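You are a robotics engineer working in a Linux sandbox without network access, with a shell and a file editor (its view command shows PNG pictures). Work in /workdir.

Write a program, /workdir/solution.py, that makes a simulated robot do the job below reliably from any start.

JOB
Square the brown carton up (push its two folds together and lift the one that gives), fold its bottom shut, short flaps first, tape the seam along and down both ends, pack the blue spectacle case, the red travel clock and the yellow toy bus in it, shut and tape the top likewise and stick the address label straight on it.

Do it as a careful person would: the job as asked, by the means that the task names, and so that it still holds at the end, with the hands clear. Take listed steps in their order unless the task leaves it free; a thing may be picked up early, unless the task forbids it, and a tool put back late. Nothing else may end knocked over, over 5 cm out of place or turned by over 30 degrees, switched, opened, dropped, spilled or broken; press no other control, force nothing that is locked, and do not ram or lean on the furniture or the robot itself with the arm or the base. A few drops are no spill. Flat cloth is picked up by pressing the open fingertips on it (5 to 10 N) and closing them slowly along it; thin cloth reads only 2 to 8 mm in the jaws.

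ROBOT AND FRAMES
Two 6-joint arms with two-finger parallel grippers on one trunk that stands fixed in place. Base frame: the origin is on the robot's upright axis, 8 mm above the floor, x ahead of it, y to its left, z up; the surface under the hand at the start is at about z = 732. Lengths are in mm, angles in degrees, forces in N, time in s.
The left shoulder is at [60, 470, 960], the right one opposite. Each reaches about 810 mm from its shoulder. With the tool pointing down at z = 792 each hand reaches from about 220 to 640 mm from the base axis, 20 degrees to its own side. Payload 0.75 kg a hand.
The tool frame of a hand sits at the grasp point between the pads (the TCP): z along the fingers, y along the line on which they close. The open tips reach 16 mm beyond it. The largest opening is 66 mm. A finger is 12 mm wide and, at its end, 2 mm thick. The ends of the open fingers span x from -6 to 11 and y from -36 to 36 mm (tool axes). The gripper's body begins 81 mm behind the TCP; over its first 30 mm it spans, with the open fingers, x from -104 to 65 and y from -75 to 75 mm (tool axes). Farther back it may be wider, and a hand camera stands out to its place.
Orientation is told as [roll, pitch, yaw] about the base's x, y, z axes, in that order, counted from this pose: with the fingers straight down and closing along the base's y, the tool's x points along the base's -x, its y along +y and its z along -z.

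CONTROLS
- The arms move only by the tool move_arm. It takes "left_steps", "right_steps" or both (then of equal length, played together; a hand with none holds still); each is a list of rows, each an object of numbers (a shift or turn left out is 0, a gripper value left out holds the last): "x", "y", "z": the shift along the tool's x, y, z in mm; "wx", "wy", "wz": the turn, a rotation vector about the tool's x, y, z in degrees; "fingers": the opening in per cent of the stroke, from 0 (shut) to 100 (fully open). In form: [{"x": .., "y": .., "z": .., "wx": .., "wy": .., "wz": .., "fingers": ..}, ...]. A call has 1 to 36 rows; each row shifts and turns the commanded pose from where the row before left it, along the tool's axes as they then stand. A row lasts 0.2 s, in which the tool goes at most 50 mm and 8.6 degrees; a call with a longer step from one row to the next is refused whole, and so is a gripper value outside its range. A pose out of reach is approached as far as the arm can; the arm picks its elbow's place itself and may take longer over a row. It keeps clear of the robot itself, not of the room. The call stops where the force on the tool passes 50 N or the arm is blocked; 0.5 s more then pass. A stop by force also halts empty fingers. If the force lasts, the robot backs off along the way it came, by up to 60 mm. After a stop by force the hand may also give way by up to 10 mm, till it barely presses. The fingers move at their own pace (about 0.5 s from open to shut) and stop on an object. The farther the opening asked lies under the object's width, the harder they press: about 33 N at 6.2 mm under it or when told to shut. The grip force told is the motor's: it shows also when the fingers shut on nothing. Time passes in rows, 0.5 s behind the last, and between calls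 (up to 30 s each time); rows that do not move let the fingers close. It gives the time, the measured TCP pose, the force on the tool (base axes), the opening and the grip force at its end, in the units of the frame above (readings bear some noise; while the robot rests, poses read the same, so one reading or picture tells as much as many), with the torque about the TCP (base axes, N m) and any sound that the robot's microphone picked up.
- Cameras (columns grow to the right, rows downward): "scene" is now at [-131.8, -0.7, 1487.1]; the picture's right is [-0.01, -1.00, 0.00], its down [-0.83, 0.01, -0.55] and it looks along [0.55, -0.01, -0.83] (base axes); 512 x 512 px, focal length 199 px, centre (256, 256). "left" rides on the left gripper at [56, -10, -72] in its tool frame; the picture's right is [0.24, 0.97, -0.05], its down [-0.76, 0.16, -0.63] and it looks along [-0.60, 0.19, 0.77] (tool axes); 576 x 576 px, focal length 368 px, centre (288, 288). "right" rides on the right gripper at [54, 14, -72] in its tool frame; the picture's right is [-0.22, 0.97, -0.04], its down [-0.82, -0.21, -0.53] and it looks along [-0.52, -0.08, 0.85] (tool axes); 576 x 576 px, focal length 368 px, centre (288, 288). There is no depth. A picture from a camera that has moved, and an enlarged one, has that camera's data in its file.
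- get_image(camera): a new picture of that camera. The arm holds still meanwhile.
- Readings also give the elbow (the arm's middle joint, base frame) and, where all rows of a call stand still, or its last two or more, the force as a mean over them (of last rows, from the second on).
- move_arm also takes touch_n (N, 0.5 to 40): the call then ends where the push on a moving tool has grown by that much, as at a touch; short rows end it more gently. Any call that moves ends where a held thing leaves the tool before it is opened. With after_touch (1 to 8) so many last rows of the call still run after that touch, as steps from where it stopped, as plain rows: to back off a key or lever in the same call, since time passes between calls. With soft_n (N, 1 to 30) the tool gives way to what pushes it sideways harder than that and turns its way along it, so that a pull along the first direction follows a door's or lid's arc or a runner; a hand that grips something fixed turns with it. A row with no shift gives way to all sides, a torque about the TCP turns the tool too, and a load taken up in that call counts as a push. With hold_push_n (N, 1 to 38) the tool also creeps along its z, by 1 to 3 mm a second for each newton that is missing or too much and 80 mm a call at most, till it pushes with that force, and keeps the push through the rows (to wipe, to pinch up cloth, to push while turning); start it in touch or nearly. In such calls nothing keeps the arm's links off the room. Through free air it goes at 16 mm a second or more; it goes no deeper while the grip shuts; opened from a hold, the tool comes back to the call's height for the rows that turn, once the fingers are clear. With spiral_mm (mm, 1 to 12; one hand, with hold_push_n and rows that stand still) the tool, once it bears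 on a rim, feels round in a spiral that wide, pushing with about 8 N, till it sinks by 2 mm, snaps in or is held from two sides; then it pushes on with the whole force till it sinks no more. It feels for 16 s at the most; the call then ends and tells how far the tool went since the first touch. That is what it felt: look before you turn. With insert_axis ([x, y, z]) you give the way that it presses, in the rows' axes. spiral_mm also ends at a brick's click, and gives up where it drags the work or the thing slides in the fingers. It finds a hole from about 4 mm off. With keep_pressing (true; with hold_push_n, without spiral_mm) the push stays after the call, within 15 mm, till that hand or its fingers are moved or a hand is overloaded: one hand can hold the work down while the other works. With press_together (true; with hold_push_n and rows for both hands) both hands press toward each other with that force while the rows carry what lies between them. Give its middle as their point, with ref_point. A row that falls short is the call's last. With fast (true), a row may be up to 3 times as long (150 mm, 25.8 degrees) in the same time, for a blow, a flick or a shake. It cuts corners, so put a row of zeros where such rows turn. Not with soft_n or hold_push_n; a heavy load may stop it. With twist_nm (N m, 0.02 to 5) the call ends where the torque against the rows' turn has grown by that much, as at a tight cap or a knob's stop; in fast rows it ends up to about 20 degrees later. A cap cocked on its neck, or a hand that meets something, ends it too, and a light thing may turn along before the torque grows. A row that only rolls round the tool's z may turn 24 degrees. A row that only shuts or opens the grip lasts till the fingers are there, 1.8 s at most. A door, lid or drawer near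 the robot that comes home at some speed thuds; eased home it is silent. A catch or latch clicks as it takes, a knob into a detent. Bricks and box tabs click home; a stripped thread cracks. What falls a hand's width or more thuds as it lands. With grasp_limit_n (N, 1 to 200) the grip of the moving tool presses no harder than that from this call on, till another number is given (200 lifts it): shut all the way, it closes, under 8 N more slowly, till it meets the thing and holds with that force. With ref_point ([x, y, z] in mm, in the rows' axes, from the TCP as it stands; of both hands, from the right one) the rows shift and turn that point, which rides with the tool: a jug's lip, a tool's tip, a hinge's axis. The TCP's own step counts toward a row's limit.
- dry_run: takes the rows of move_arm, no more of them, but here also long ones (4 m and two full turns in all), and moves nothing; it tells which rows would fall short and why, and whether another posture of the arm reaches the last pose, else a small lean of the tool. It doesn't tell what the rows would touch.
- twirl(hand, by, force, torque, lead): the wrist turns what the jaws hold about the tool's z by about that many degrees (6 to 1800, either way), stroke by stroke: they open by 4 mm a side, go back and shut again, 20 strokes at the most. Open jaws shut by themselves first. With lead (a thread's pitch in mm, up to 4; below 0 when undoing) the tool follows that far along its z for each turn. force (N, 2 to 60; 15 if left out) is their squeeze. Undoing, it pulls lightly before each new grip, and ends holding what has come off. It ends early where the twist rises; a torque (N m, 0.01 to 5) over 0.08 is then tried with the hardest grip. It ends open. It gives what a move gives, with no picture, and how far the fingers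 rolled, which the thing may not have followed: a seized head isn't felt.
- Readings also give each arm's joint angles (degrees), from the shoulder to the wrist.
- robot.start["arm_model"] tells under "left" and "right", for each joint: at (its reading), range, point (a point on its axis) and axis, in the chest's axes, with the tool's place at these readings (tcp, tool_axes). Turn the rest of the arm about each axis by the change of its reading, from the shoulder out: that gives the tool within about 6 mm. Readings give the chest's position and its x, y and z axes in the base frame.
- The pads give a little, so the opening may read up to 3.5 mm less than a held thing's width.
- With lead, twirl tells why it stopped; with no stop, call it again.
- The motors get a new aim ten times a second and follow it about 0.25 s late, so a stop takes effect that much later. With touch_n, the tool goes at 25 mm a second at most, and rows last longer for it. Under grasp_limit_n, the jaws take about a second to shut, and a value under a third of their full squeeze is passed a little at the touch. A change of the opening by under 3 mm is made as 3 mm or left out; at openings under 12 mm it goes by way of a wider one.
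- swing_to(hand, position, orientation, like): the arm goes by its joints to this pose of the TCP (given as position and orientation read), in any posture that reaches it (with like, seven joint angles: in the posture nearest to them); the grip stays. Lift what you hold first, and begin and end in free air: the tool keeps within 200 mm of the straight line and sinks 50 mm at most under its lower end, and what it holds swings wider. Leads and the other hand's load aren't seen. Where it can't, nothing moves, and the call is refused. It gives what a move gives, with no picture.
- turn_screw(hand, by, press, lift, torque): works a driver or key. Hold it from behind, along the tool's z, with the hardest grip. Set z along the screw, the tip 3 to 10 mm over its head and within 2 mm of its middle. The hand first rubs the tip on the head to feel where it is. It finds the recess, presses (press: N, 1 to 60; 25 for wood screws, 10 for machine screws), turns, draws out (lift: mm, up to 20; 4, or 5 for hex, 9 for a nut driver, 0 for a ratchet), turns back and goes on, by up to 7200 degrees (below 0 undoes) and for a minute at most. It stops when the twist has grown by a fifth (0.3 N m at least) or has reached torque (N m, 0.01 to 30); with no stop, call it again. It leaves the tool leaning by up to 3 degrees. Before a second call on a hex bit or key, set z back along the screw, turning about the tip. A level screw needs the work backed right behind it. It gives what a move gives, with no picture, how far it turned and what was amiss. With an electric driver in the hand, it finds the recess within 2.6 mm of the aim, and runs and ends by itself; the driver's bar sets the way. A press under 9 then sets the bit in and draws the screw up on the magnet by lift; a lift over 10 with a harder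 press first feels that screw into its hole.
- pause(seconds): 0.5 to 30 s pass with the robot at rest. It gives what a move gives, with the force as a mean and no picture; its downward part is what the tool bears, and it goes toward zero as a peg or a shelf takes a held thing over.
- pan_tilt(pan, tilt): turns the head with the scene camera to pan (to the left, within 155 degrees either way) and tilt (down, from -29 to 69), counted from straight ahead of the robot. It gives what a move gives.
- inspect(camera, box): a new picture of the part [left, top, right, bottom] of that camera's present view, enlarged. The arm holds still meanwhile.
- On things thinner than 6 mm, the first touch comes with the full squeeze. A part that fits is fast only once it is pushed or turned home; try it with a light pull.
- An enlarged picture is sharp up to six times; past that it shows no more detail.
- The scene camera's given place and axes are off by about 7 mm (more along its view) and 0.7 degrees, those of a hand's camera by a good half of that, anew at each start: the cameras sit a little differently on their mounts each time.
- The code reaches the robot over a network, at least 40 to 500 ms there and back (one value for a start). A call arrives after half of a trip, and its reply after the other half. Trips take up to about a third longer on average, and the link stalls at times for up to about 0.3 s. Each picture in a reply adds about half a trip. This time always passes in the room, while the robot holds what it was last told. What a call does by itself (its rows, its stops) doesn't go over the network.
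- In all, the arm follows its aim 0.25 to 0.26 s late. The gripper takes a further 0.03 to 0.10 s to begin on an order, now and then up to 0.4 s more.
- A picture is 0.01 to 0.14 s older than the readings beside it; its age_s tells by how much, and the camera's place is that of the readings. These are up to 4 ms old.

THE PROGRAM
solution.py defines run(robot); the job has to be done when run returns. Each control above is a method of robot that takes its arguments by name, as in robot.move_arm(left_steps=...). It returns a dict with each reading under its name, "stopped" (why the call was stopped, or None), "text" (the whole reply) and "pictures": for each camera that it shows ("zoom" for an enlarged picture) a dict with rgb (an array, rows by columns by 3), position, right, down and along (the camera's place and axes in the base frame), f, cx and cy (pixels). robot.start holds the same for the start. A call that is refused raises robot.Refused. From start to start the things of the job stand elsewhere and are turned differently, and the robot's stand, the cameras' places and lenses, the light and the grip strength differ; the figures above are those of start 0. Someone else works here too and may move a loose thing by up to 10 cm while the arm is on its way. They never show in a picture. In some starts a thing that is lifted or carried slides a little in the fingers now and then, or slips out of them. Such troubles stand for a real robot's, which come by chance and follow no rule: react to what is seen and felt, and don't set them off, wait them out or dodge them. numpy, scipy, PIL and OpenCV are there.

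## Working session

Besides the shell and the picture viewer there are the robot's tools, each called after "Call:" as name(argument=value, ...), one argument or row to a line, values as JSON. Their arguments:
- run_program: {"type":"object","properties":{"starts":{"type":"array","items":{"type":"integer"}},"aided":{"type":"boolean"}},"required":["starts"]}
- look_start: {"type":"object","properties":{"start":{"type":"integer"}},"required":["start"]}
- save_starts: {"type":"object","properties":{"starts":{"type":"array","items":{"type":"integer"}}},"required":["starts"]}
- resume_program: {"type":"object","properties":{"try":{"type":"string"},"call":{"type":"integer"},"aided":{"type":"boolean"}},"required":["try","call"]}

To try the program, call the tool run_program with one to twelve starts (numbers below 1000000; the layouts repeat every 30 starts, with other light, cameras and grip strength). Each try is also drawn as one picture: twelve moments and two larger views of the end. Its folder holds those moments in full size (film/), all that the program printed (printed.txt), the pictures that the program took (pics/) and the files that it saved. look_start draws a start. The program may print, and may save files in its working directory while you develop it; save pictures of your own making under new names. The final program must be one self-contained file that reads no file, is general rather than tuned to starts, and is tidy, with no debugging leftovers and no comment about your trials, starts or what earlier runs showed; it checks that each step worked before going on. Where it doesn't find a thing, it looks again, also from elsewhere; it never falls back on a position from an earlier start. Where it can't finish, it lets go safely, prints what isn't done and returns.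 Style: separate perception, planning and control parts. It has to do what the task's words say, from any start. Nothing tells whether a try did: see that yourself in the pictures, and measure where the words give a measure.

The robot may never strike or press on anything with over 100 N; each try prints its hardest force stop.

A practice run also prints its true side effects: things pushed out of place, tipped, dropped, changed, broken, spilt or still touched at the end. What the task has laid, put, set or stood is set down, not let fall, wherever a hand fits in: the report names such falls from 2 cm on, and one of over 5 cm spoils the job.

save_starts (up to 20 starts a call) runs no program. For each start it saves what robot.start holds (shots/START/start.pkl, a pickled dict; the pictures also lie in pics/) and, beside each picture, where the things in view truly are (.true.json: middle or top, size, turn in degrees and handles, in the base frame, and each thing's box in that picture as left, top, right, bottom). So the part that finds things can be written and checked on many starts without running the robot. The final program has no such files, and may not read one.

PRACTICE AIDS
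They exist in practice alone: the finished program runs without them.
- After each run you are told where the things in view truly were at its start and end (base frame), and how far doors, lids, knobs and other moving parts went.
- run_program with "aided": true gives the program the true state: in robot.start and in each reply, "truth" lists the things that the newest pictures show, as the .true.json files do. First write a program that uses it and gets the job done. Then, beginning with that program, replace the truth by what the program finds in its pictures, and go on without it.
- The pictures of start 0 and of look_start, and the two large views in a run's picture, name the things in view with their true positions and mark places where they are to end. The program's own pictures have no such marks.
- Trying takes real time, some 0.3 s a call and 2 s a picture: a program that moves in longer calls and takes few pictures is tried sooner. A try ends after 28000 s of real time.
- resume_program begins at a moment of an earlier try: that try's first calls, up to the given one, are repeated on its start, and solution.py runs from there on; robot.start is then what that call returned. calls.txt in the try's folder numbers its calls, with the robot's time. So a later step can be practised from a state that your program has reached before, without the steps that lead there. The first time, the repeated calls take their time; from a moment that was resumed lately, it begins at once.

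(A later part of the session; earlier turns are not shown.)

```bash
cd /workdir && sed -n 1,62p src/c_picture.py; cat dev/stubs.py; cat dev/fitshow.py
```

```text
# ======================================================================================
# Perception: pictures and calibration
# ======================================================================================

class Picture:
    """An image with its camera: x to the right, y down, z along the view."""

    def __init__(self, rgb, camera, focal, centre):
        self.rgb, self.camera, self.focal, self.centre = rgb, camera, focal, centre
        self.hidden = None

    @classmethod
    def from_reply(cls, data):
        axes = Rotation.from_matrix(np.column_stack([data['right'], data['down'], data['along']]))
        camera = Pose(np.asarray(data['position'], float), axes.as_matrix())
        return cls(np.ascontiguousarray(data['rgb']), camera, data['f'], vec(data['cx'], data['cy']) - 0.5)

    def corrected(self, error):
        camera = Pose(self.camera.p + error[:3], from_rotvec(error[3:6]) @ self.camera.R)
        return Picture(self.rgb, camera, self.focal, self.centre)

    def project(self, points):
        local = self.camera.local(points)
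        return self.centre + self.focal * local[..., :2] / np.maximum(local[..., 2:], 1.0)

    def on_level(self, pixels, height):
        """Where the rays through pixels meet a level plane."""
        flat = (np.asarray(pixels, float) - self.centre) / self.focal
        rays = np.concatenate([flat, np.ones_like(flat[..., :1])], -1) @ self.camera.R.T
        return self.camera.p + rays * (height - self.camera.p[2]) / rays[..., 2:]

    def scale(self, point):
        """Pixels per mm at a point."""
        return self.focal / self.camera.local(point)[2]

    def holds(self, pixels, border=2):
        limit = vec(*self.rgb.shape[1::-1]) - 1 - border
        return np.all((pixels >= border) & (pixels <= limit), -1)

    def cover(self, solids, grow=0):
        """The mask of what convex solids, each given by its corners, cover in the picture."""
        mask = np.zeros(self.rgb.shape[:2], np.uint8)
        for corners in solids:
            pixels = np.clip(self.project(corners), -1e4, 1e4)
            cv2.fillConvexPoly(mask, cv2.convexHull(np.round(pixels * 8).astype(np.int32)), 1, shift=3)
        return grown(mask, grow)


def grown(mask, pixels):
    """A mask widened, or for a negative number narrowed, by some pixels."""
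    size = 2 * int(round(abs(pixels))) + 1
    change = cv2.dilate if pixels > 0 else cv2.erode
    return change(mask.astype(np.uint8), cv2.getStructuringElement(cv2.MORPH_ELLIPSE, (size, size))) > 0


def sample(image, pixels):
    """An image's values at fractional pixels."""
    flat = np.asarray(pixels, np.float32).reshape(-1, 2)
    padded = np.resize(flat, (len(flat) // 4096 + 1, min(len(flat) + 1, 4096), 2))
    values = cv2.remap(np.asarray(image, np.float32), padded, None, cv2.INTER_LINEAR, borderMode=cv2.BORDER_REPLICATE)
    return values.reshape(-1, *image.shape[2:])[:len(flat)].reshape(np.shape(pixels)[:-1] + image.shape[2:])

job.check_hold=lambda *a:True
sc.look_at_gun=lambda g:g
sc.seam_is_taped=lambda:True
sc.look_at_label=lambda g:Thing(LABEL,g,np.ones(3),1)
def _mk():
    done=set(); rel=job.release
    def release(side,w):
        if side=='left' and sc.carton.box.distance(job.arms['left'].tip)<0: done.add(job.held[side][0])
        rel(side,w)
    job.release=release; sc.is_packed=lambda k:k in done
_mk()
sc.is_gone=lambda k:False
"""fitshow.py picture... : overlay of the carton fit, coloured by score"""
import sys; sys.path.insert(0,'/workdir/dev')
from lib import *
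def load_fit(f):
    g,c,k=pickle.load(open(re.sub(r'_[a-z_]+\.png$','.fit',f),'rb')); return Carton(Pose(*g[0]),*g[1:]),Carton(Pose(*c[0]),*c[1:]),k
def overlay(p,e,c,K=1.5):
    l=c.lines(p); v,_=e.read(l,1); im=cv2.resize(p.rgb,None,fx=K,fy=K,interpolation=cv2.INTER_CUBIC)
    for m,col in ((v>.25,(0,255,0)),((v<=.25)&(v>.05),(255,255,0)),(v<=.05,(0,80,255))): draw(im,p,l.where(m),col,K)
    return im
if __name__=='__main__':
    ims=[]
    for f in sys.argv[1:]:
        p=load_pic(f); g,c,k=load_fit(f); e=Edges(p,g.middle); a=dict(reach=42,turn=16,shear=10,bend=0); a.update(k)
        c=match_carton(e,g,**a); print(f[-30:],e.quality(c.lines(p)),f0(c.base.p),f1([c.base.yaw,c.corner]),f0(c.flaps))
        ims.append(overlay(p,e,c))
    montage(ims,2)
```

```bash
cd /workdir && cat > tmp/ed.py <<'E'
import sys; sys.path.insert(0,'/workdir/dev')
from sub import *
between('j_','ON_AND_DOWN = ','def gun_slack','''ON_AND_DOWN = [[Track(15, BOARD, 0, 0), Track(-35, BOARD, 0, -14)], [Track(-35, BOARD, 0, -14), Track(-85, BOARD, 0, -30)],
               [Track(-END - 20, BOARD, 0, -44), Track(-END, -14, -90, -52), Track(-END, -58, -90, -52)]]
CUTS = [Track(-END, -58, -90, pitch) for pitch in (-34, -26)]      # tilted back, the gun sets its blade on the tape
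AWAY = [Track(-END - 16, -54, -90, -36), Track(-END - 20, 15, -90, -34), Track(-END - 10, 70, -90, -20)]


def taping_slack(carton, boxes, grasp):
    tracks = [UP_AND_OVER[0][0], *[stretch[-1] for stretch in UP_AND_OVER + ON_AND_DOWN], CUTS[-1], *AWAY]
    way = [tracks[0].goal(carton, grasp, off=25)] + [track.goal(carton, grasp) for track in tracks]
    return Room('right', boxes, 26, gun_load(grasp)).slack(way)


def plan_end_view(carton, boxes):
    """A pose from which the right hand's camera sees the end wall that the head's camera cannot."""
    return Room('right', boxes).choose(tip_pose(carton.rim.at((END + off, 0, 25)), tool_axes(carton.base.yaw + 180, lean))
                                       for off, lean in around((70, 45), (25, 35)))


''')
between('g_','    def _colours_in','    def look_at_label','''    def _shows_tape(self, picture, xs, zs):
        """Whether the tape's yellow stands out from the board all along a part of its way."""
        pixels = picture.project(self.carton.rim.at(grid(xs, zs, (-46, -10, 10, 46))[:, (0, 2, 1)]))
        across = sample(Colours(picture, self.carton.middle).yellowness, pixels).reshape(-1, 4)
        log('tape', f0(100 * (across[:, 1:3].max(1) - across[:, ::3].min(1))[::1 + len(across) // 12]))
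        return (across[:, 1:3].max(1) - across[:, ::3].min(1)).min() > 0.18

    def seam_is_taped(self):
        """Whether there is tape along the seam and down the left end."""
        picture = self.view(self.carton.middle, 180)
        return self._shows_tape(picture, steps(96, 6), [BOARD]) and self._shows_tape(picture, [-END], range(-50, 0, 5))

    def right_end_is_taped(self, picture):
        return self._shows_tape(picture, [END], range(-45, 0, 5))

    def is_packed(self, kind):
        """Whether an item's colour shows inside the open carton."""
        picture = self.view(self.carton.middle, 180)
        colours = Colours(picture, self.carton.middle)
        pixels = picture.project(self.carton.base.at(grid(steps(100, 3), steps(66, 3), (50,))))
        yellowness = sample(colours.yellowness, pixels)
        shown = {CASE: sample(colours.blue, pixels) > 0.3, CLOCK: sample(colours.red, pixels) > 0.9,
                 BUS: yellowness > np.median(yellowness) + 0.45}
        log('packed', [int(v.sum()) for v in shown.values()])
        return shown[kind].sum() > 40

''')
sub('m_','''        picture.hidden = picture.cover(solids + [plate.corners()], 4 * picture.scale(point))
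        return picture
''','''        picture.hidden = picture.cover(solids + [plate.corners()], 4 * picture.scale(point))
        return picture

    def hand_view(self, side):
        """A picture from a hand's camera, likewise."""
        arm, picture = self.arms[side], Picture.from_reply(self.robot.get_image(camera=side)['pictures'][side])
        picture.camera = arm.pose @ arm.forward(arm.q_read).inverse() @ picture.camera
        picture.hidden = picture.cover(hand_solids(arm.pose, arm.width)[:2], 15)
        return picture
''')
between('r_','    @persistent\n    def tape_seam','class Packing','''    def cut_tape(self):
        for track in CUTS:
            if 'snap' not in self.rig.heard[-1:]:
                self.rig.move(step=8, turn=2, right=track.goal(self.scene.carton, self.gun_grasps[0], 6))

    @persistent
    def tape_seam(self):
        if least(functools.partial(closing_slacks, self.scene, boxes=self.scene.boxes()))(self.scene.carton) <= 0:
            self.put_gun_down()
        carton = self.settle(closing_slacks)
        self.wield_gun()
        self.travel('left', *plan_seam_hold(carton, self.scene.boxes()).option[0][:2])
        self.check_unmoved(self.find_carton(carton, ['left'], shear=0).base, carton.base)
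        self.scene.carton, grasp = carton, self.gun_grasps[0]
        self.hold_down(plan_seam_hold)
        self.rig.move(step=12, right=[UP_AND_OVER[0][0].goal(carton, grasp, off=off) for off in (25, 5)])
        self.roll_along(UP_AND_OVER)
        self.scene.carton = carton = carton._replace(flaps=np.full(4, 90.0))
        self.shift({'left': 30 * UP}, step=10)
        self.hold_down(plan_side_hold)
        self.roll_along(ON_AND_DOWN)
        self.cut_tape()
        self.rig.move(step=10, right=[track.goal(carton, grasp) for track in AWAY])
        self.shift({'left': 30 * UP}, step=10)
        self.park('left')
        self.wield_gun()
        self.put_gun_back()
        self.check_tape()

    def check_tape(self):
        plan = plan_end_view(self.look_over(self.scene.carton), self.scene.boxes())
        if not self.scene.seam_is_taped():
            raise Mishap('the tape has gaps')
        if plan:
            self.travel('right', plan.option, WIDEST)
            if not self.scene.right_end_is_taped(self.rig.hand_view('right')):
                raise Mishap('the tape does not reach down the right end')


''')
sub('y_','''    def tape_bottom(self):
        self.tape_seam()
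        self.put_gun_back()

    tape_top = tape_bottom
''','''    tape_top = tape_bottom = Taping.tape_seam
''')
sub('z_',"_view2.__name__='view'","""_hv=Rig.hand_view
def _hv2(s,side):
    dump(JOB,s.robot.n); p=_hv(s,side); save_pic(s,p,'hand'); log(f'#{s.robot.n} hand view'); return p
Rig.hand_view=_hv2
_view2.__name__='view'""")
E
python3 tmp/ed.py; cat >> dev/stubs.py <<'E'
sc.right_end_is_taped=lambda p:True
job.rig.hand_view=lambda s:None
sc.look_at_label=lambda g:g
E
sed -i "s/np.zeros((512,512),bool) if d\['hidden'\] is None else np.unpackbits(d\['hidden'\]).reshape(512,512)>0/np.zeros(p.rgb.shape[:2],bool) if d['hidden'] is None else np.unpackbits(d['hidden']).reshape(p.rgb.shape[:2])>0/" dev/lib.py
python3 build.py tape_top '062*' 291; sed -n '/#286/,/#302/p' runs/062*/log.txt | cut -c1-150
```

```text
/workdir/runs/062_start29 []
#286 t=759 view look_at_carton<_look2 bbf=90 btf=-34 bw=92 fbf=90 ftf=-33 ltf=90 lw=88 rtf=79 rw=88 [427.0, -42.0, 800.0] -50.0 90
  carton q=0.36 len=3384 [323, -139, 801] yaw -49.9 corner 91.8 [-23, 82, -35, 94]
#287 bend_flaps L [407,-69,855] sf[-12,-7,0] F[4,0,7] w0 R [357,-105,861] sf[1,-2,-6] F[0,1,9] w0
#288 bend_flaps L [423,-54,940] sf[-1,1,-1] F[0,-1,-1] w0 R [329,-129,940] sf[1,-1,-1] F[2,2,0] w0
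#291 t=781 view look_at_carton<_look2  [427.0, -33.0, 800.0] -44.0 90
  carton q=0.28 len=2716 [330, -137, 801] yaw -44.6 corner 91.0 [39, 86, 47, 91]
== shut_top done #291 t=781
#292 t=781 view finder<look_for  [427.0, -33.0, 800.0] -44.0 90
#294 t=790 view finder<is_gone bbf=90 btf=40 bw=91 ftf=46 rtf=86 rw=89 [427.0, -33.0, 800.0] -44.0 90
there 0.5 941
#295 straddle R [497,-482,768] sf[1,-2,-3] F[-1,0,2] w54
#296 grasp R [499,-482,768] sf[0,-2,-3] F[-1,-2,4] w22
#297 take_gun R [501,-480,868] sf[-2,-4,-3] F[0,0,-6] w22
#300 t=807 view look_at_gun<<lambda> bbf=90 btf=40 bw=91 fbf=90 ftf=46 ltf=90 rbf=90 rtf=86 rw=89 [427.0, -33.0, 800.0] -44.0 90
gun [4.0, 1.0, -2.0, -0.8, 2.0, 0.0] 1.02 (0.43787569347994004, 673.8316809797558)
#302 t=813 view look_at_carton<_look2 bbf=90 btf=40 bw=91 ftf=46 ltf=90 lw=89 rtf=86 rw=89 [427.0, -33.0, 800.0] -44.0 90
```

```bash
cd /workdir && grep -n "def cut_tape\|def check_tape\|def hand_view\|def plan_end_view\|^CUTS" src/*.py && python3 build.py tape_top '062*' 291 && tail -1 solution.py && ls runs | tail -2
```

```text
src/j_plan_flaps.py:143:CUTS = [Track(-END, -58, -90, pitch) for pitch in (-34, -26)]      # tilted back, the gun sets its blade on the tape
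src/j_plan_flaps.py:153:def plan_end_view(carton, boxes):
src/m_control.py:165:    def hand_view(self, side):
src/r_job.py:92:    def cut_tape(self):
src/r_job.py:121:    def check_tape(self):
/workdir/runs/062_start29 []
DEV_STEPS=['tape_top']
065_start29
066_start29
```

Call:
resume_program(
  try="062_start29",
  call=291,
  aided=true,
)

```text
start 29: the program ran to its end; ended at 905 s after 41 calls; force stops 0; side effects: none; picture: runs/067_start29/film.png
truly, at the start (base frame, mm): brown carton middle [493.0, -97.0, 750.0], turned -91.0 degrees; blue spectacle case middle [300.0, 330.0, 767.0], turned -109.0 degrees; brown carton inside top [448.0, -97.0, 821.0], turned -91.0 degrees; red travel clock middle [663.0, 160.0, 760.0], turned -93.0 degrees; yellow toy bus middle [334.0, 182.0, 767.0], turned -160.0 degrees; address label middle [498.0, 134.0, 823.0], turned -90.0 degrees; brown carton front bottom flap middle [407.0, -96.0, 750.0], turned to 0.0 degrees (shut 90.0, open 0.0); brown carton left bottom flap middle [411.0, -61.0, 756.0], turned to 0.0 degrees (shut 90.0, open 0.0); brown carton back bottom flap middle [405.0, -236.0, 758.0], turned to 0.0 degrees (shut 90.0, open 0.0); label feeder middle [523.0, 134.0, 785.0], turned -90.0 degrees; brown carton left wall middle [493.0, -62.0, 756.0], turned to 2.0 degrees (shut 90.0, open 0.0); brown carton back wall middle [491.0, -237.0, 758.0], turned to 178.0 degrees (shut 90.0, open 0.0); brown carton left top flap middle [576.0, -63.0, 756.0], turned to 0.0 degrees (shut 90.0, open 0.0); brown carton front top flap middle [579.0, -98.0, 750.0], turned to 0.0 degrees (shut 90.0, open 0.0); brown carton back top flap middle [578.0, -238.0, 758.0], turned to 0.0 degrees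 (shut 90.0, open 0.0); red tape gun middle [515.0, -452.0, 777.0], turned 31.0 degrees
truly, at the end (base frame, mm): brown carton middle [426.0, -29.0, 800.0], turned -43.0 degrees; address label middle [498.0, 134.0, 823.0], turned -90.0 degrees; brown carton right top flap middle [429.0, -131.0, 847.0], turned to 90.0 degrees (shut 90.0, open 0.0); brown carton right wall middle [455.0, -156.0, 800.0], turned to 89.4 degrees (shut 90.0, open 0.0); brown carton back top flap middle [353.0, -109.0, 851.0], turned to 90.3 degrees (shut 90.0, open 0.0); brown carton front top flap middle [402.0, -55.0, 851.0], turned to 90.3 degrees (shut 90.0, open 0.0); brown carton back wall middle [329.0, -135.0, 800.0], turned to 90.6 degrees (shut 90.0, open 0.0); brown carton left top flap middle [326.0, -33.0, 847.0], turned to 90.4 degrees (shut 90.0, open 0.0); red tape gun middle [522.0, -455.0, 777.0], turned 39.0 degrees; brown carton left wall middle [300.0, -9.0, 800.0], turned to 89.4 degrees (shut 90.0, open 0.0); parcel leaflet middle [817.0, -116.0, 881.0], turned -85.0 degrees; label feeder middle [523.0, 134.0, 785.0], turned -90.0 degrees
truly, parts that move: brown carton front bottom flap turns from 90 (shut) to 0 (open) degrees: 0 at the start, 0 to 90 on the way, 90 at the end; brown carton left bottom flap turns from 90 (shut) to 0 (open) degrees: 0 at the start, 0 to 0 on the way, 0 at the end; brown carton back bottom flap turns from 90 (shut) to 0 (open) degrees: 0 at the start, 0 to 90.2 on the way, 90 at the end; brown carton left wall turns from 90 (shut) to 0 (open) degrees: 2 at the start, 2 to 89.4 on the way, 89.4 at the end; brown carton back wall turns from 90 (shut) to 0 (open) degrees: 178 at the start, 90.6 to 178 on the way, 90.6 at the end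; brown carton left top flap turns from 90 (shut) to 0 (open) degrees: 0 at the start, 0 to 158 on the way, 90.4 at the end; brown carton front top flap turns from 90 (shut) to 0 (open) degrees: 0 at the start, -33.4 to 90.4 on the way, 90.3 at the end; brown carton back top flap turns from 90 (shut) to 0 (open) degrees: 0 at the start, -33.8 to 90.3 on the way, 90.3 at the end
```

```bash
cd /workdir; bash dev/s.sh '067*' | sed -n '/#313/,$p' | grep -v "set_down\|release"; python3 dev/mont.py 2 600 runs/067*/p*seam_is*.png runs/067*/p*hand.png
```

```text
#313 !! move_arm  ['heard: rip,rip']
#313 roll_along R [353,-48,1040] sf[-1,4,6] F[1,-2,1] w22
#314 !! move_arm  ['heard: rip,rip']
#314 roll_along R [282,23,1028] sf[0,2,8] F[0,-3,0] w22
#315 !! move_arm  ['heard: rip,rip,rip,snap,rip']
#315 roll_along R [215,92,927] sf[-1,0,-1] F[-3,4,-3] w22
#316 !! move_arm  ['heard: snap']
#316 cut_tape R [247,60,960] sf[1,-1,-4] F[-5,8,-4] w22
#317 tape_seam R [271,38,1098] sf[-1,-1,-1] F[1,2,-4] w22
#318 tape_seam L [403,-35,886] sf[-2,0,-1] F[1,-1,0] w0
#321 t=873 view look_at_gun [426,-29,800] -43 90
gun [6,0.8,0,-1,0.5,-1] 1.05 (0.4405039882260528,710.7405717421283)
#326 withdraw R [494,-487,851] sf[-1,0,-2] F[1,-1,-2] w54
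#328 t=895 view finder<look_for  [426,-29,800] -43 90
#329 t=895 view  [426,-29,800] -43 90
  carton q=0.34 len=1266 [327,-134,801] yaw -43.9 corner 89.5 [90,90,90,90]
#330 t=895 view seam_is_taped<check_tape  [426,-29,800] -43 90
tape [55,55,55,56,59,64,67,67,66,67,69]
tape [125,126,112,107,92,90,90,94,91,93]
#332 hand view
tape [60,62,62,55,52,47,57,58,75]
== tape_top done #332 t=904
```

View /workdir/tmp/m.png

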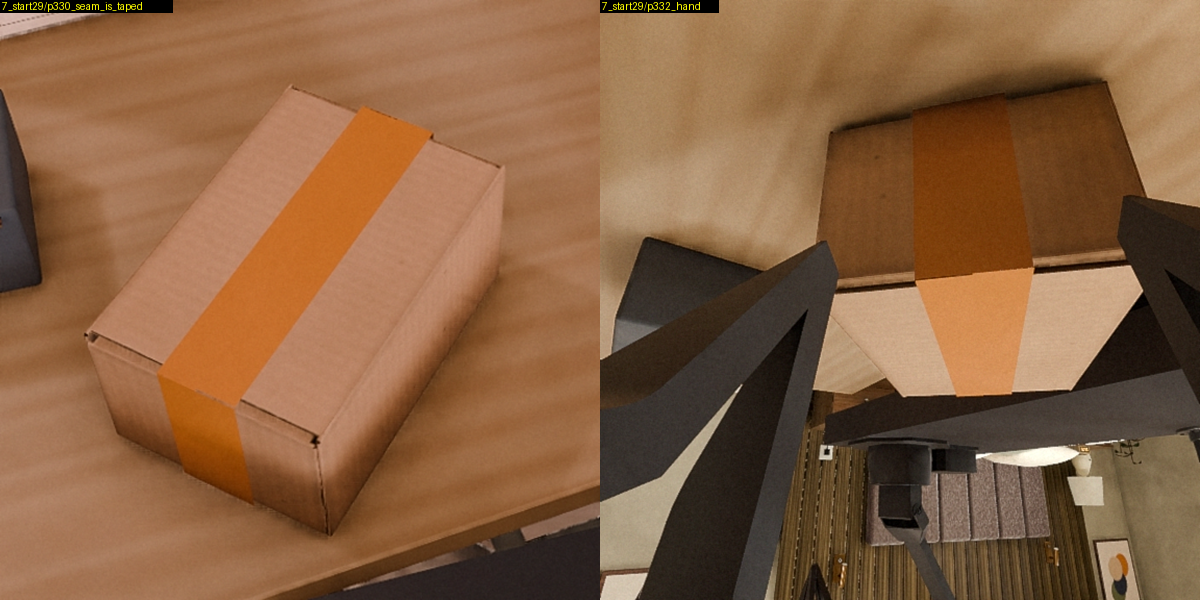

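```bash
cd /workdir && cat >> dev/x5.py <<'E'
def x_down2(j):
    carton=j.scene.carton; grasp=j.gun_grasps[0]; P=-52
    for t in [Track(-END-20,BOARD,0,P+8)]+[Track(-END,z,-90,P) for z in range(-10,-64,-5)]+[Track(-END,-60,-90,p) for p in range(P+4,-29,4)]:
        _move(j.rig,step=8,turn=3,right=t.goal(carton,grasp,6)); g=gst(j,f'{t.z} {t.pitch}')
    _move(j.rig,step=10, right=[track.goal(carton, grasp) for track in AWAY]+[Track(40,70,0,0).goal(carton,grasp)])
    j.rig.view(carton.rim.at((-END,0,-40)),110)
E
python3 build.py x_down2 '066*' x_top dev/xlib.py dev/x5.py
```

```text
/workdir/runs/066_start29 ['#314']
```

Call:
resume_program(
  try="066_start29",
  call=314,
  aided=true,
)

```text
start 29: the program ran to its end; ended at 882 s after 20 calls; force stops 0; side effects: wj carton front top is still touched; wj gun is still touched; picture: runs/068_start29/film.png
truly, at the start (base frame, mm): brown carton middle [493.0, -97.0, 750.0], turned -91.0 degrees; blue spectacle case middle [300.0, 330.0, 767.0], turned -109.0 degrees; brown carton inside top [448.0, -97.0, 821.0], turned -91.0 degrees; red travel clock middle [663.0, 160.0, 760.0], turned -93.0 degrees; yellow toy bus middle [334.0, 182.0, 767.0], turned -160.0 degrees; address label middle [498.0, 134.0, 823.0], turned -90.0 degrees; brown carton front bottom flap middle [407.0, -96.0, 750.0], turned to 0.0 degrees (shut 90.0, open 0.0); brown carton left bottom flap middle [411.0, -61.0, 756.0], turned to 0.0 degrees (shut 90.0, open 0.0); brown carton back bottom flap middle [405.0, -236.0, 758.0], turned to 0.0 degrees (shut 90.0, open 0.0); label feeder middle [523.0, 134.0, 785.0], turned -90.0 degrees; brown carton left wall middle [493.0, -62.0, 756.0], turned to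 2.0 degrees (shut 90.0, open 0.0); brown carton back wall middle [491.0, -237.0, 758.0], turned to 178.0 degrees (shut 90.0, open 0.0); brown carton left top flap middle [576.0, -63.0, 756.0], turned to 0.0 degrees (shut 90.0, open 0.0); brown carton front top flap middle [579.0, -98.0, 750.0], turned to 0.0 degrees (shut 90.0, open 0.0); brown carton back top flap middle [578.0, -238.0, 758.0], turned to 0.0 degrees (shut 90.0, open 0.0); red tape gun middle [515.0, -452.0, 777.0], turned 31.0 degrees
truly, at the end (base frame, mm): brown carton middle [428.0, -33.0, 800.0], turned -44.0 degrees; address label middle [498.0, 134.0, 823.0], turned -90.0 degrees; brown carton front top flap middle [403.0, -59.0, 851.0], turned to 89.8 degrees (shut 90.0, open 0.0); red tape gun middle [441.0, -139.0, 1090.0], turned 67.0 degrees; brown carton left top flap middle [328.0, -35.0, 847.0], turned to 90.3 degrees (shut 90.0, open 0.0); brown carton back top flap middle [354.0, -112.0, 851.0], turned to 89.9 degrees (shut 90.0, open 0.0); brown carton left wall middle [302.0, -11.0, 800.0], turned to 89.3 degrees (shut 90.0, open 0.0); brown carton left bottom flap middle [328.0, -35.0, 753.0], turned to 89.7 degrees (shut 90.0, open 0.0); brown carton back wall middle [329.0, -137.0, 800.0], turned to 90.7 degrees (shut 90.0, open 0.0); label feeder middle [523.0, 134.0, 785.0], turned -90.0 degrees; parcel leaflet middle [817.0, -116.0, 881.0], turned -85.0 degrees
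truly, parts that move: brown carton front bottom flap turns from 90 (shut) to 0 (open) degrees: 0 at the start, 0 to 0 on the way, 0 at the end; brown carton left bottom flap turns from 90 (shut) to 0 (open) degrees: 0 at the start, 0 to 89.7 on the way, 89.7 at the end; brown carton back bottom flap turns from 90 (shut) to 0 (open) degrees: 0 at the start, 0 to 0 on the way, 0 at the end; brown carton left wall turns from 90 (shut) to 0 (open) degrees: 2 at the start, 2 to 89.4 on the way, 89.3 at the end; brown carton back wall turns from 90 (shut) to 0 (open) degrees: 178 at the start, 90.6 to 178 on the way, 90.7 at the end; brown carton left top flap turns from 90 (shut) to 0 (open) degrees: 0 at the start, 0 to 90.4 on the way, 90.3 at the end; brown carton front top flap turns from 90 (shut) to 0 (open) degrees: 0 at the start, 0 to 89.8 on the way, 89.8 at the end; brown carton back top flap turns from 90 (shut) to 0 (open) degrees: 0 at the start, 0 to 90.1 on the way, 89.9 at the end
```

```bash
cd /workdir && bash dev/s.sh '068*' | sed 's/ !! move_arm //'
```

```text
## 068_start29
#315 ['heard: rip']
3.5 -44 roller [-138,-10.5,-4.3] pitch -41.8 sf [3,5,17] F [2,-3,-4]
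-10 -52 roller [-114,1.5,-4.2] pitch -53.3 sf [-4,-3,-3] F [-2,-1,-3]
#317 ['heard: rip']
-15 -52 roller [-113,1.8,-7.7] pitch -53.8 sf [-4,-3,-3] F [-5,1,-2]
-20 -52 roller [-112.7,0.7,-13.1] pitch -54 sf [-4,-2,-2] F [-5,0,-3]
-25 -52 roller [-112.6,-0,-18.3] pitch -53.9 sf [-5,-2,-2] F [-4,0,-3]
#320 ['heard: rip']
-30 -52 roller [-112.6,0.1,-23.2] pitch -54 sf [-4,-2,-2] F [-5,-1,-3]
-35 -52 roller [-112.6,0.2,-29] pitch -54.1 sf [-4,-2,-1] F [-4,0,-3]
-40 -52 roller [-112.5,0.1,-33.9] pitch -54.1 sf [-4,-3,-1] F [-3,0,-3]
-45 -52 roller [-112.5,-0,-39.3] pitch -54.2 sf [-4,-2,-1] F [-4,1,-4]
-50 -52 roller [-112.2,-0.4,-42.9] pitch -54.3 sf [-4,-2,-2] F [-3,0,-3]
-55 -52 roller [-112.4,-0.4,-48.7] pitch -54.3 sf [-4,-2,-1] F [-3,0,-2]
-60 -52 roller [-112.4,-0.3,-52.9] pitch -54.2 sf [-4,-2,-2] F [-3,1,-3]
#327 ['heard: snap,rip']
-60 -48 roller [-112,0.9,-51.8] pitch -50.2 sf [-4,-2,-4] F [-6,3,-5]
-60 -44 roller [-111.6,0.6,-52.3] pitch -46.2 sf [-4,-1,-4] F [-7,2,-4]
#329 ['heard: snap']
-60 -40 roller [-111.4,0.9,-52.6] pitch -42.2 sf [-4,-2,-4] F [-7,3,-4]
-60 -36 roller [-112.4,0.7,-52.2] pitch -38.5 sf [-2,-1,-4] F [-7,3,-4]
-60 -32 roller [-114,1.2,-51.8] pitch -34.4 sf [0,-1,-5] F [-7,3,-3]
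#334 t=882 view x_down2 [428,-33,800] -44 90
== x_down2 done #334 t=882
```

```bash
cd /workdir && cat > dev/wall.py <<'E'
"""wall.py picture[:fitpicture] ... rectified left end wall"""
import sys; sys.path.insert(0,'/workdir/dev')
from lib import *
def last_fit(f):
    n=int(os.path.basename(f)[1:4]); fs=[x for x in sorted(glob.glob(os.path.dirname(f)+'/p*.fit')) if int(os.path.basename(x)[1:4])<=n]
    g,c,k=pickle.load(open(fs[-1],'rb')); return Carton(Pose(*c[0]),*c[1:])
def wall(pic,c,x=-END,k=3):
    ys,zs=np.meshgrid(np.arange(45,-45,-1/k),np.arange(20,-125,-1/k))
    px=pic.project(c.rim.at(np.stack([0*ys+x,ys,zs],-1))).astype(np.float32)
    im=cv2.remap(pic.rgb,px[...,0],px[...,1],cv2.INTER_LINEAR)
    for z in range(0,-110,-10): cv2.line(im,(0,int((20-z)*k)),(8 if z%50 else 20,int((20-z)*k)),(255,255,255))
    return im
if __name__=='__main__':
    outs=[]
    for a in sys.argv[1:]:
        f=[glob.glob(x)[0] for x in a.split(':')]; im=wall(load_pic(f[0]),last_fit(f[-1])); cv2.putText(im,f[0][5:8]+' '+os.path.basename(f[0])[:4],(30,15),0,0.5,(255,255,0)); outs.append(im)
    montage(outs,len(outs))
E
python3 dev/wall.py 'runs/068*/p334*.png:runs/062*/p302*.png' 'runs/067*/p330*.png' 'runs/065*/p361*.png'; grep -B1 -A1 "heard" runs/055*/log.txt | cut -c1-140 | tail -42
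```

```text
[108, -56, 90, 6] [116, 0, -56] [6, 2, -4] []
#135 !! move_arm  ['heard: rip']
[108, -30, 90, 6] [115, 3, -28] [5, 1, -6] ['rip']
[108, -30, 90, 6] [114, 3, -28] [5, 0, -6] []
#137 !! move_arm  ['heard: rip']
[108, -8, 90, 6] [114, 3, -7] [5, 1, -6] ['rip']
[108, 6, 90, 6] [94, 8, 14] [0, 1, -4] []
#139 !! move_arm  ['heard: rip']
[86, 4, 0, 2] [88, 0, 13] [1, 3, 5] ['rip']
#140 !! move_arm  ['heard: rip']
[60, 4, 0, 1] [68, -2, 13] [1, 2, 6] ['rip']
[60, 4, 0, 1] [68, -2, 13] [2, 1, 6] []
#142 !! move_arm  ['heard: rip']
[15, 4, 0, 0] [22, -3, 13] [1, 1, 5] ['rip']
--
[15, 4, 0, 0] [18, -3, 13] [1, 1, 5] []
#148 !! move_arm  ['heard: rip, rip']
[-35, 4, 0, -12] [-32, -4, 13] [1, 1, 3] ['rip, rip']
[-35, 4, 0, -12] [-32, -3, 13] [1, 1, 4] []
#150 !! move_arm  ['heard: rip, rip']
[-85, 4, 0, -26] [-82, -3, 12] [2, -1, 4] ['rip, rip']
#151 !! move_arm  ['heard: rip']
[-128, 4, 0, -38] [-136, -11, -7] [1, -2, -4] ['rip']
#152 !! move_arm  ['heard: rip']
[-108, -14, -90, -40] [-115, -2, -12] [-4, -1, -2] ['rip']
#153 !! move_arm  ['heard: rip, snap']
[-108, -54, -90, -40] [-114, -1, -49] [-3, 1, -2] ['rip, snap']
```

View /workdir/tmp/m.png

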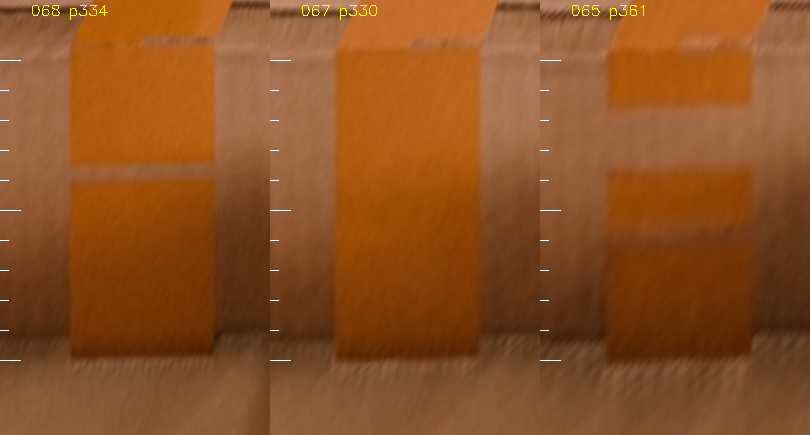

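```bash
cd /workdir && cat > tmp/ed.py <<'E'
import sys; sys.path.insert(0,'/workdir/dev')
from sub import *
sub('j_','''    def goal(self, carton, grasp, force=0.0, off=0.0):
        """The right hand's goal for the roller to press on that point, or to stand off it."""''','''    FORCES = {90: 7.0, 0: 11.0, -90: 9.0}

    def goal(self, carton, grasp, effort=0.0, off=0.0):
        """The right hand's goal for the roller to press on that point, or to stand off it."""''')
sub('j_','(-force * normal * (1, 1, 1.8))','(-effort * self.FORCES[self.normal] * normal)')
sub('j_','[[Track(END, -56, 90, 6), Track(END, -30, 90, 6)], [Track(END, -30, 90, 6),','[[Track(END, -56, 90, 6), Track(END, -39, 90, 6)], [Track(END, -39, 90, 6),')
sub('j_','Track(-END, -14, -90, -52), Track(-END, -58, -90, -52)]]','''Track(-END, -14, -90, -52), Track(-END, -33, -90, -52)],
               [Track(-END, -33, -90, -52), Track(-END, -58, -90, -52)]]''')
sub('j_','carton.base.R @ (0, -1.5, -18)','carton.base.R @ (-2, -1.5, -18)')
sub('j_','''    spot = carton.rim.at((-45, 0, BOARD))
''','''    spot, push = carton.rim.at((-45, 0, BOARD)), carton.base.R @ (1, 0, -15)
''')
sub('j_','WIDEST, -14 * UP, 85)','WIDEST, push, 85)')
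sub('r_','for force, tracks in ((6, stretch), (8, stretch[-2:])):','for effort, tracks in ((1.0, stretch), (1.3, stretch[-2:])):')
sub('r_','self.rig.move(step=8, turn=3, right=[track.goal(carton, grasp, force)','self.rig.move(step=6, turn=3, right=[track.goal(carton, grasp, effort)')
sub('r_','self.gun_grasps[0], 6))','self.gun_grasps[0], 0.7))')
sub('g_','''        log('tape', f0(100 * (across[:, 1:3].max(1) - across[:, ::3].min(1))[::1 + len(across) // 12]))
        return (across[:, 1:3].max(1) - across[:, ::3].min(1)).min() > 0.18
''','''        contrast = across[:, 1:3].max(1) - across[:, ::3].min(1)
        log('tape', f0(100 * np.percentile(contrast, (0, 50, 100))))
        return contrast.min() > max(0.15, 0.45 * np.median(contrast))
''')
sub('g_','range(-50, 0, 5)','range(-50, -3)')
sub('g_','range(-45, 0, 5)','range(-46, -3)')
E
python3 tmp/ed.py
cat > tmp/t.py <<'E'
import sys; sys.path.insert(0,'/workdir/dev')
import lib; lib.log=print
from lib import *
from wall import last_fit
s=Scene(None,None)
for a,x in (('runs/068*/p334*.png:runs/062*/p302*.png',-1),('runs/067*/p330*.png',-1),('runs/065*/p361*.png',-1),('runs/067*/p332*.png',1)):
    f=[glob.glob(x)[0] for x in a.split(':')]; s.carton=last_fit(f[-1]); print(s._shows_tape(load_pic(f[0]),[x*END],range(-50,-3)))
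for f in sorted(glob.glob('runs/0[56]*/p*.fit')):
    g,c,k=pickle.load(open(f,'rb'))
    if c[1] or min(c[3])>85: continue
    d=pickle.load(open(glob.glob(f[:-4]+'_*.pkl')[0],'rb'))['truth']
    print(f[5:8],f[-8:-4],k.get('bend',0),c[4],f0(c[3]),' '.join(f"{''.join(w[0] for w in n.split()[2:])}={t['now']:.0f}" for n,t in sorted(d.items()) if 'now' in t and 'flap' in n and ('top' in n)==bool(c[4])))
E
python3 tmp/t.py
```

```text
tape [10, 104, 122]
False
tape [89, 93, 126]
True
tape [0, 57, 127]
False
tape [47, 58, 85]
True
051 p095 15 0.0 [0, 0, -2, 1] fbf=0 rbf=-0
051 p098 0 0.0 [0, 0, -2, 1] bbf=-2 fbf=0 lbf=-0 rbf=-0
052 p098 0 0.0 [0, 0, -2, 1] bbf=-2 fbf=0 lbf=-0 rbf=-0
052 p106 45 0.0 [1, 86, -3, 88] fbf=0
052 p109 0 0.0 [1, 86, -3, 88] bbf=-2 fbf=0 lbf=86 rbf=86
052 p114 45 0.0 [45, 89, 47, 91] fbf=47
056 p105 15 0.0 [-2, -2, -2, 0] fbf=0 rbf=-0
056 p108 0 0.0 [-2, -2, -2, 0] bbf=-3 fbf=0 lbf=0 rbf=-0
056 p115 45 0.0 [0, 82, -4, 61] fbf=0 rbf=81
056 p118 0 0.0 [0, 82, -4, 61] bbf=-4 fbf=0 lbf=65 rbf=81
056 p133 15 0.0 [-1, 82, -3, 69] fbf=-0
056 p136 0 0.0 [-1, 82, -3, 69] bbf=-4 fbf=-0 lbf=65 rbf=81
056 p143 45 0.0 [-2, 82, -2, 78] fbf=-0 rbf=81
056 p146 0 0.0 [-2, 82, -2, 78] bbf=-4 fbf=-0 lbf=73 rbf=81
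056 p161 15 0.0 [-2, 83, -3, 77] fbf=-0 rbf=81
056 p164 0 0.0 [-2, 83, -3, 77] bbf=-4 fbf=-0 lbf=73 rbf=81
056 p171 45 0.0 [-2, 82, -2, 81] fbf=-0 rbf=81
056 p174 0 0.0 [-2, 82, -2, 81] bbf=-4 fbf=-0 lbf=77 rbf=81
056 p189 15 0.0 [-2, 83, -3, 80] fbf=-0
056 p192 0 0.0 [-2, 83, -3, 80] bbf=-4 fbf=-0 lbf=76 rbf=81
056 p199 45 0.0 [-2, 82, -3, 82] fbf=-0 rbf=81
056 p202 0 0.0 [-2, 82, -3, 82] bbf=-4 fbf=-0 lbf=78 rbf=81
056 p217 15 0.0 [-2, 82, -3, 82] fbf=-0
056 p220 0 0.0 [-2, 82, -3, 82] bbf=-4 fbf=-0 lbf=78 rbf=81
056 p227 45 0.0 [-3, 82, -2, 84] fbf=-0 rbf=81
056 p230 0 0.0 [-3, 82, -2, 84] bbf=-4 fbf=-0 lbf=80 rbf=81
056 p246 15 0.0 [0, 82, -14, 81] bbf=-3
057 p125 0 0.0 [45, 89, 47, 91] bbf=47 fbf=47 lbf=88 rbf=88
058 p125 0 0.0 [45, 89, 47, 91] bbf=47 fbf=47 lbf=88 rbf=88
058 p177 15 90.0 [-1, 2, 2, -1] 
058 p180 0 90.0 [-1, 2, 2, -1] btf=-0 ftf=1 ltf=-0 rtf=-0
058 p185 45 90.0 [-35, 1, -36, 0] 
058 p204 0 90.0 [-35, 1, -36, 0] btf=-34 ftf=-34 ltf=-0 rtf=-0
058 p212 0 90.0 [-35, 1, -36, 0] 
059 p194 0 90.0 [-35, 1, -36, 0] btf=-34 ftf=-34 ltf=0 rtf=-0
059 p202 0 90.0 [-35, 1, -36, 0] 
059 p224 0 90.0 [-35, 1, -36, 0] btf=-34 ftf=-34 ltf=0 rtf=-0
059 p233 0 90.0 [-35, 1, -36, 0] btf=-34
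060 p194 0 90.0 [-35, 1, -36, 0] btf=-34 ftf=-34 ltf=0 rtf=-0
060 p201 0 90.0 [-35, 1, -36, 0] 
060 p211 0 90.0 [-35, 1, -36, 0] btf=-34 ftf=-33 ltf=0 rtf=-0
060 p220 0 90.0 [-35, 1, -36, 0] 
060 p251 0 90.0 [-35, 1, -36, 0] btf=-34 ftf=-33 ltf=0 rtf=-0
060 p262 0 90.0 [-35, 1, -36, 0] 
060 p266 0 90.0 [-35, 1, -36, 0] btf=-34 ftf=-33 ltf=-0 rtf=-0
060 p273 45 90.0 [-34, 127, -34, 92] 
060 p276 0 90.0 [-34, 127, -34, 92] btf=-34 ftf=-33 ltf=90 rtf=23
060 p283 45 90.0 [-8, 130, 30, 91] 
060 p286 0 90.0 [-8, 130, 30, 91] btf=-9 ftf=-8 ltf=89 rtf=24
060 p293 45 90.0 [-8, 176, -8, 88] 
060 p297 0 90.0 [-8, 176, -8, 88] btf=-9 ftf=-8 ltf=89 rtf=24
060 p307 15 90.0 [-6, 183, -9, 93] btf=-9
060 p310 0 90.0 [-6, 183, -9, 93] btf=-9 ftf=-10 ltf=90 rtf=24
060 p317 45 90.0 [-2, 169, 14, 93] 
062 p266 0 90.0 [-35, 1, -36, 0] btf=-34 ftf=-33 ltf=0 rtf=-0
062 p273 100 90.0 [-23, 77, -35, 87] 
062 p276 0 90.0 [-23, 77, -35, 87] btf=-34 ftf=-33 ltf=84 rtf=76
062 p283 100 90.0 [-23, 82, -35, 94] 
062 p286 0 90.0 [-23, 82, -35, 94] btf=-34 ftf=-33 ltf=90 rtf=79
062 p291 100 90.0 [39, 86, 47, 91] 
062 p302 0 90.0 [39, 86, 47, 91] btf=40 ftf=46 ltf=90 rtf=86
067 p302 0 90.0 [39, 86, 47, 91] btf=40 ftf=46 ltf=90 rtf=86
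```

```bash
cd /workdir && cat > dev/flaptest.py <<'E'
import sys,time; sys.path.insert(0,'/workdir/dev')
import lib; lib.log=lambda *a:None
from lib import *
from fitshow import load_fit
CASES={'052 106':[0,86,-2,86],'052 114':[47,88,47,88],'056 115':[0,81,-4,65],'056 143':[0,81,-4,73],'056 227':[0,81,-4,80],'058 177':[0,0,1,0],'058 185':[-34,0,-34,0],
'060 273':[-34,23,-33,90],'060 283':[-9,24,-8,89],'060 307':[-9,24,-10,90],'062 273':[-34,76,-33,84],'062 283':[-34,79,-33,90],'062 291':[40,86,46,90]}
if os.path.exists('/workdir/dev/flapcases.json'): CASES.update(json.load(open('/workdir/dev/flapcases.json')))
for a in sys.argv[1:]: exec(a,vars(lib))
def one(k):
    f=glob.glob(f'/workdir/runs/{k.split()[0]}{"*" if len(k)==7 else ""}/p{k.split()[1]}_*.png')[0]; p=load_pic(f); g,c,_=load_fit(f); t=time.time()
    g=g._replace(flaps=np.clip(g.flaps,-40,90))
    c=lib.match_carton(Edges(p,g.middle),g,119,32,10,100); e=c.flaps-CASES[k]
    return f"{k} err {f0(e)} {time.time()-t:.1f}s"+(' <<<< true '+str(CASES[k]) if np.abs(e).max()>6 else '')
import multiprocessing as mp
for r in mp.Pool(2).imap(one,CASES): print(r)
E
cat > tmp/ed.py <<'E'
import sys; sys.path.insert(0,'/workdir/dev')
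from sub import *
sub('d_','''        return Lines(self.points[keep], self.along[keep])
''','''        return Lines(self.points[keep], self.along[keep])

    def counted_once(self, picture, blur=3.0):
        """The pieces shortened where several of them fall on the same place of a picture."""
        scale = picture.scale(self.points.mean(0))
        middle, end = (picture.project(points) @ (1, 1j) / scale for points in (self.points, self.points + self.along))
        length = np.abs(end - middle) + 1e-6
        way = (end - middle + 1e-9) / length
        offset = (middle - middle[:, None]) * way.conj()[:, None]
        shared = np.clip((length + length[:, None]) / 2 - np.abs(offset.real), 0, np.minimum(length, length[:, None]))
        apart = (offset.imag / blur) ** 2 + ((way * way.conj()[:, None]).imag / 0.25) ** 2
        count = (shared * np.exp(-np.minimum(apart / 2, 20))).sum(1) / length
        return Lines(self.points, self.along / np.maximum(count, 1)[:, None])
''')
sub('f_','return edges.total(guess.changed(values).lines(edges.picture), level)','''lines = guess.changed(values).lines(edges.picture)
        return edges.total(lines.counted_once(edges.picture) if bend else lines, level)''')
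E
python3 tmp/ed.py; OMP_NUM_THREADS=1 python3 dev/flaptest.py
```

```text
052 106 err [0, 0, 0, 3] 3.9s
052 114 err [-2, 1, 0, 2] 4.0s
056 115 err [-1, 1, 1, -5] 3.9s
056 143 err [-2, 1, 2, 5] 3.8s
056 227 err [-3, 1, 2, 4] 3.8s
058 177 err [-1, 2, 1, -1] 3.3s
058 185 err [-1, 1, -2, 0] 3.4s
060 273 err [-1, 1, -1, 2] 3.7s
060 283 err [0, 0, 0, 3] 3.3s
060 307 err [-2, 1, 0, 2] 4.1s
062 273 err [0, 1, -3, 3] 3.2s
062 283 err [-1, 1, -2, 2] 3.0s
062 291 err [-1, 2, 1, 2] 2.9s
```

```bash
cd /workdir && cat > tmp/ed.py <<'E'
import sys; sys.path.insert(0,'/workdir/dev')
from sub import *
between('q_','    @persistent\n    def fold_short_flaps','    @persistent\n    def fold_long','''    @persistent
    def pinch_short_flaps(self):
        """Pinch the flaps far past square, so that they stay down; the bottom's not so far that they rise inside."""
        carton = self.scene.carton
        pinches = {side: 14 if carton.under or 45 < carton.flaps[k] < 86 else 19 for side, k in SHORT_FLAPS.items()}
        return self.bend_flaps(plan_short_flaps, closing_slacks, {LEFT: 90, RIGHT: 90}, pinches)

    def fold_short_flaps(self):
        for allowed in (7, 11, 16, 24):
            if np.maximum(90 - self.pinch_short_flaps(), 0).sum() < allowed:
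                return
        raise Trouble('the short flaps do not stay down')

''')
sub('k_','PACKING_LEANS = (22, 18, 27, 31)','PACKING_LEANS = (20, 24, 28, 31)')
sub('k_','min(1.9 * lean - 32, 10 if','min(1.7 * lean - 31, 7 if')
E
python3 tmp/ed.py; cd dev; time OMP_NUM_THREADS=1 python3 sim.py square_up: all | cut -c1-260
```

```text
0 9s sim759 [400, -85, -46]   HIT left label square_up>overbend>press_folds; HIT left feeder square_up>overbend>press_folds; HIT left plate turn_over>bring_to_site>carry>travel_both>travel; HIT left plate turn_over>bring_to_site>carry>squeeze
1 18s sim900 [340, -105, -52]  TROUBLE the tape gun has turned in the jaws @tape_seam 
2 21s sim805 [440, -145, -40]   
3 24s sim863 [380, -205, -40]   
4 9s sim790 [400, -65, -40]   HIT left label square_up>overbend>press_folds
5 10s sim825 [380, -165, -34]   
6 3s sim45 [404, 34, -77]  TROUBLE there is no room to work on the table @stand_up>clear_site>choose_place 
7 20s sim791 [420, -65, -46]   
8 9s sim84 [440, -145, -40]  TROUBLE there is no room to work on the table @shut_bottom>fold_short_flaps>pinch_short_flaps>bend_flaps>settle>bring_to_site>clear_site>choose_place 
9 14s sim361 [380, -165, -46]  TROUBLE there is no room to work on the table @turn_over>bring_to_site>clear_site>choose_place 
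10 9s sim790 [380, -85, -40]   
11 17s sim847 [380, -85, -52]   
12 8s sim744 [400, -85, -46]   
13 14s sim835 [400, -85, -52]   
14 7s sim775 [400, -85, -46]   
15 23s sim350 [380, -85, -28]  TROUBLE there is no room to work on the table @turn_over>bring_to_site>clear_site>choose_place HIT right feeder shut_bottom>fold_short_flaps>pinch_short_flaps>bend_flaps>settle>bring_to_site>carry>squeeze
16 12s sim827 [440, -65, -46]   HIT left label square_up>overbend>press_folds; HIT left feeder square_up>overbend>press_folds
17 7s sim811 [400, -145, -40]   HIT left feeder square_up>overbend>press_folds; HIT left label square_up>overbend>press_folds
18 19s sim860 [380, -85, -52]  TROUBLE there is no room to work on the table @stick_label>lay_label>take_label>settle>bring_to_site>clear_site>choose_place 
19 10s sim786 [400, -65, -40]   
20 4s sim83 [417, -55, -72]  TROUBLE there is no room to work on the table @stand_up>clear_site>choose_place 
21 7s sim361 [380, -165, -46]  TROUBLE there is no room to work on the table @turn_over>bring_to_site>clear_site>choose_place 
22 5s sim361 [360, -105, -46]  TROUBLE the spectacle case is out of reach @pack>pack_item>put_aside>pull_nearer HIT left feeder square_up>overbend>press_folds; HIT left label square_up>overbend>press_folds
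23 10s sim792 [400, -85, -52]   HIT left feeder square_up>overbend>press_folds
24 12s sim154 [440, -145, -40]  TROUBLE there is no room to work on the table @shut_bottom>fold_short_flaps>pinch_short_flaps>bend_flaps>settle>bring_to_site>clear_site>choose_place 
25 9s sim770 [380, -85, -40]   HIT left label square_up>overbend>press_folds
26 0s sim0 [249, -23, -81]  TROUBLE there is no room to work on the table @square_up>make_room>plan_flat_place>choose_place 
27 8s sim428 [400, -65, -40]  TROUBLE the spectacle case is out of reach @pack>pack_item>put_aside>pull_nearer 
28 16s sim759 [420, -65, -46]   HIT left label square_up>overbend>press_folds
29 7s sim795 [380, -85, -40]   HIT left label square_up>overbend>press_folds; HIT left feeder square_up>overbend>press_folds
real	2m54.987s
user	5m39.999s
sys	0m0.143s
```

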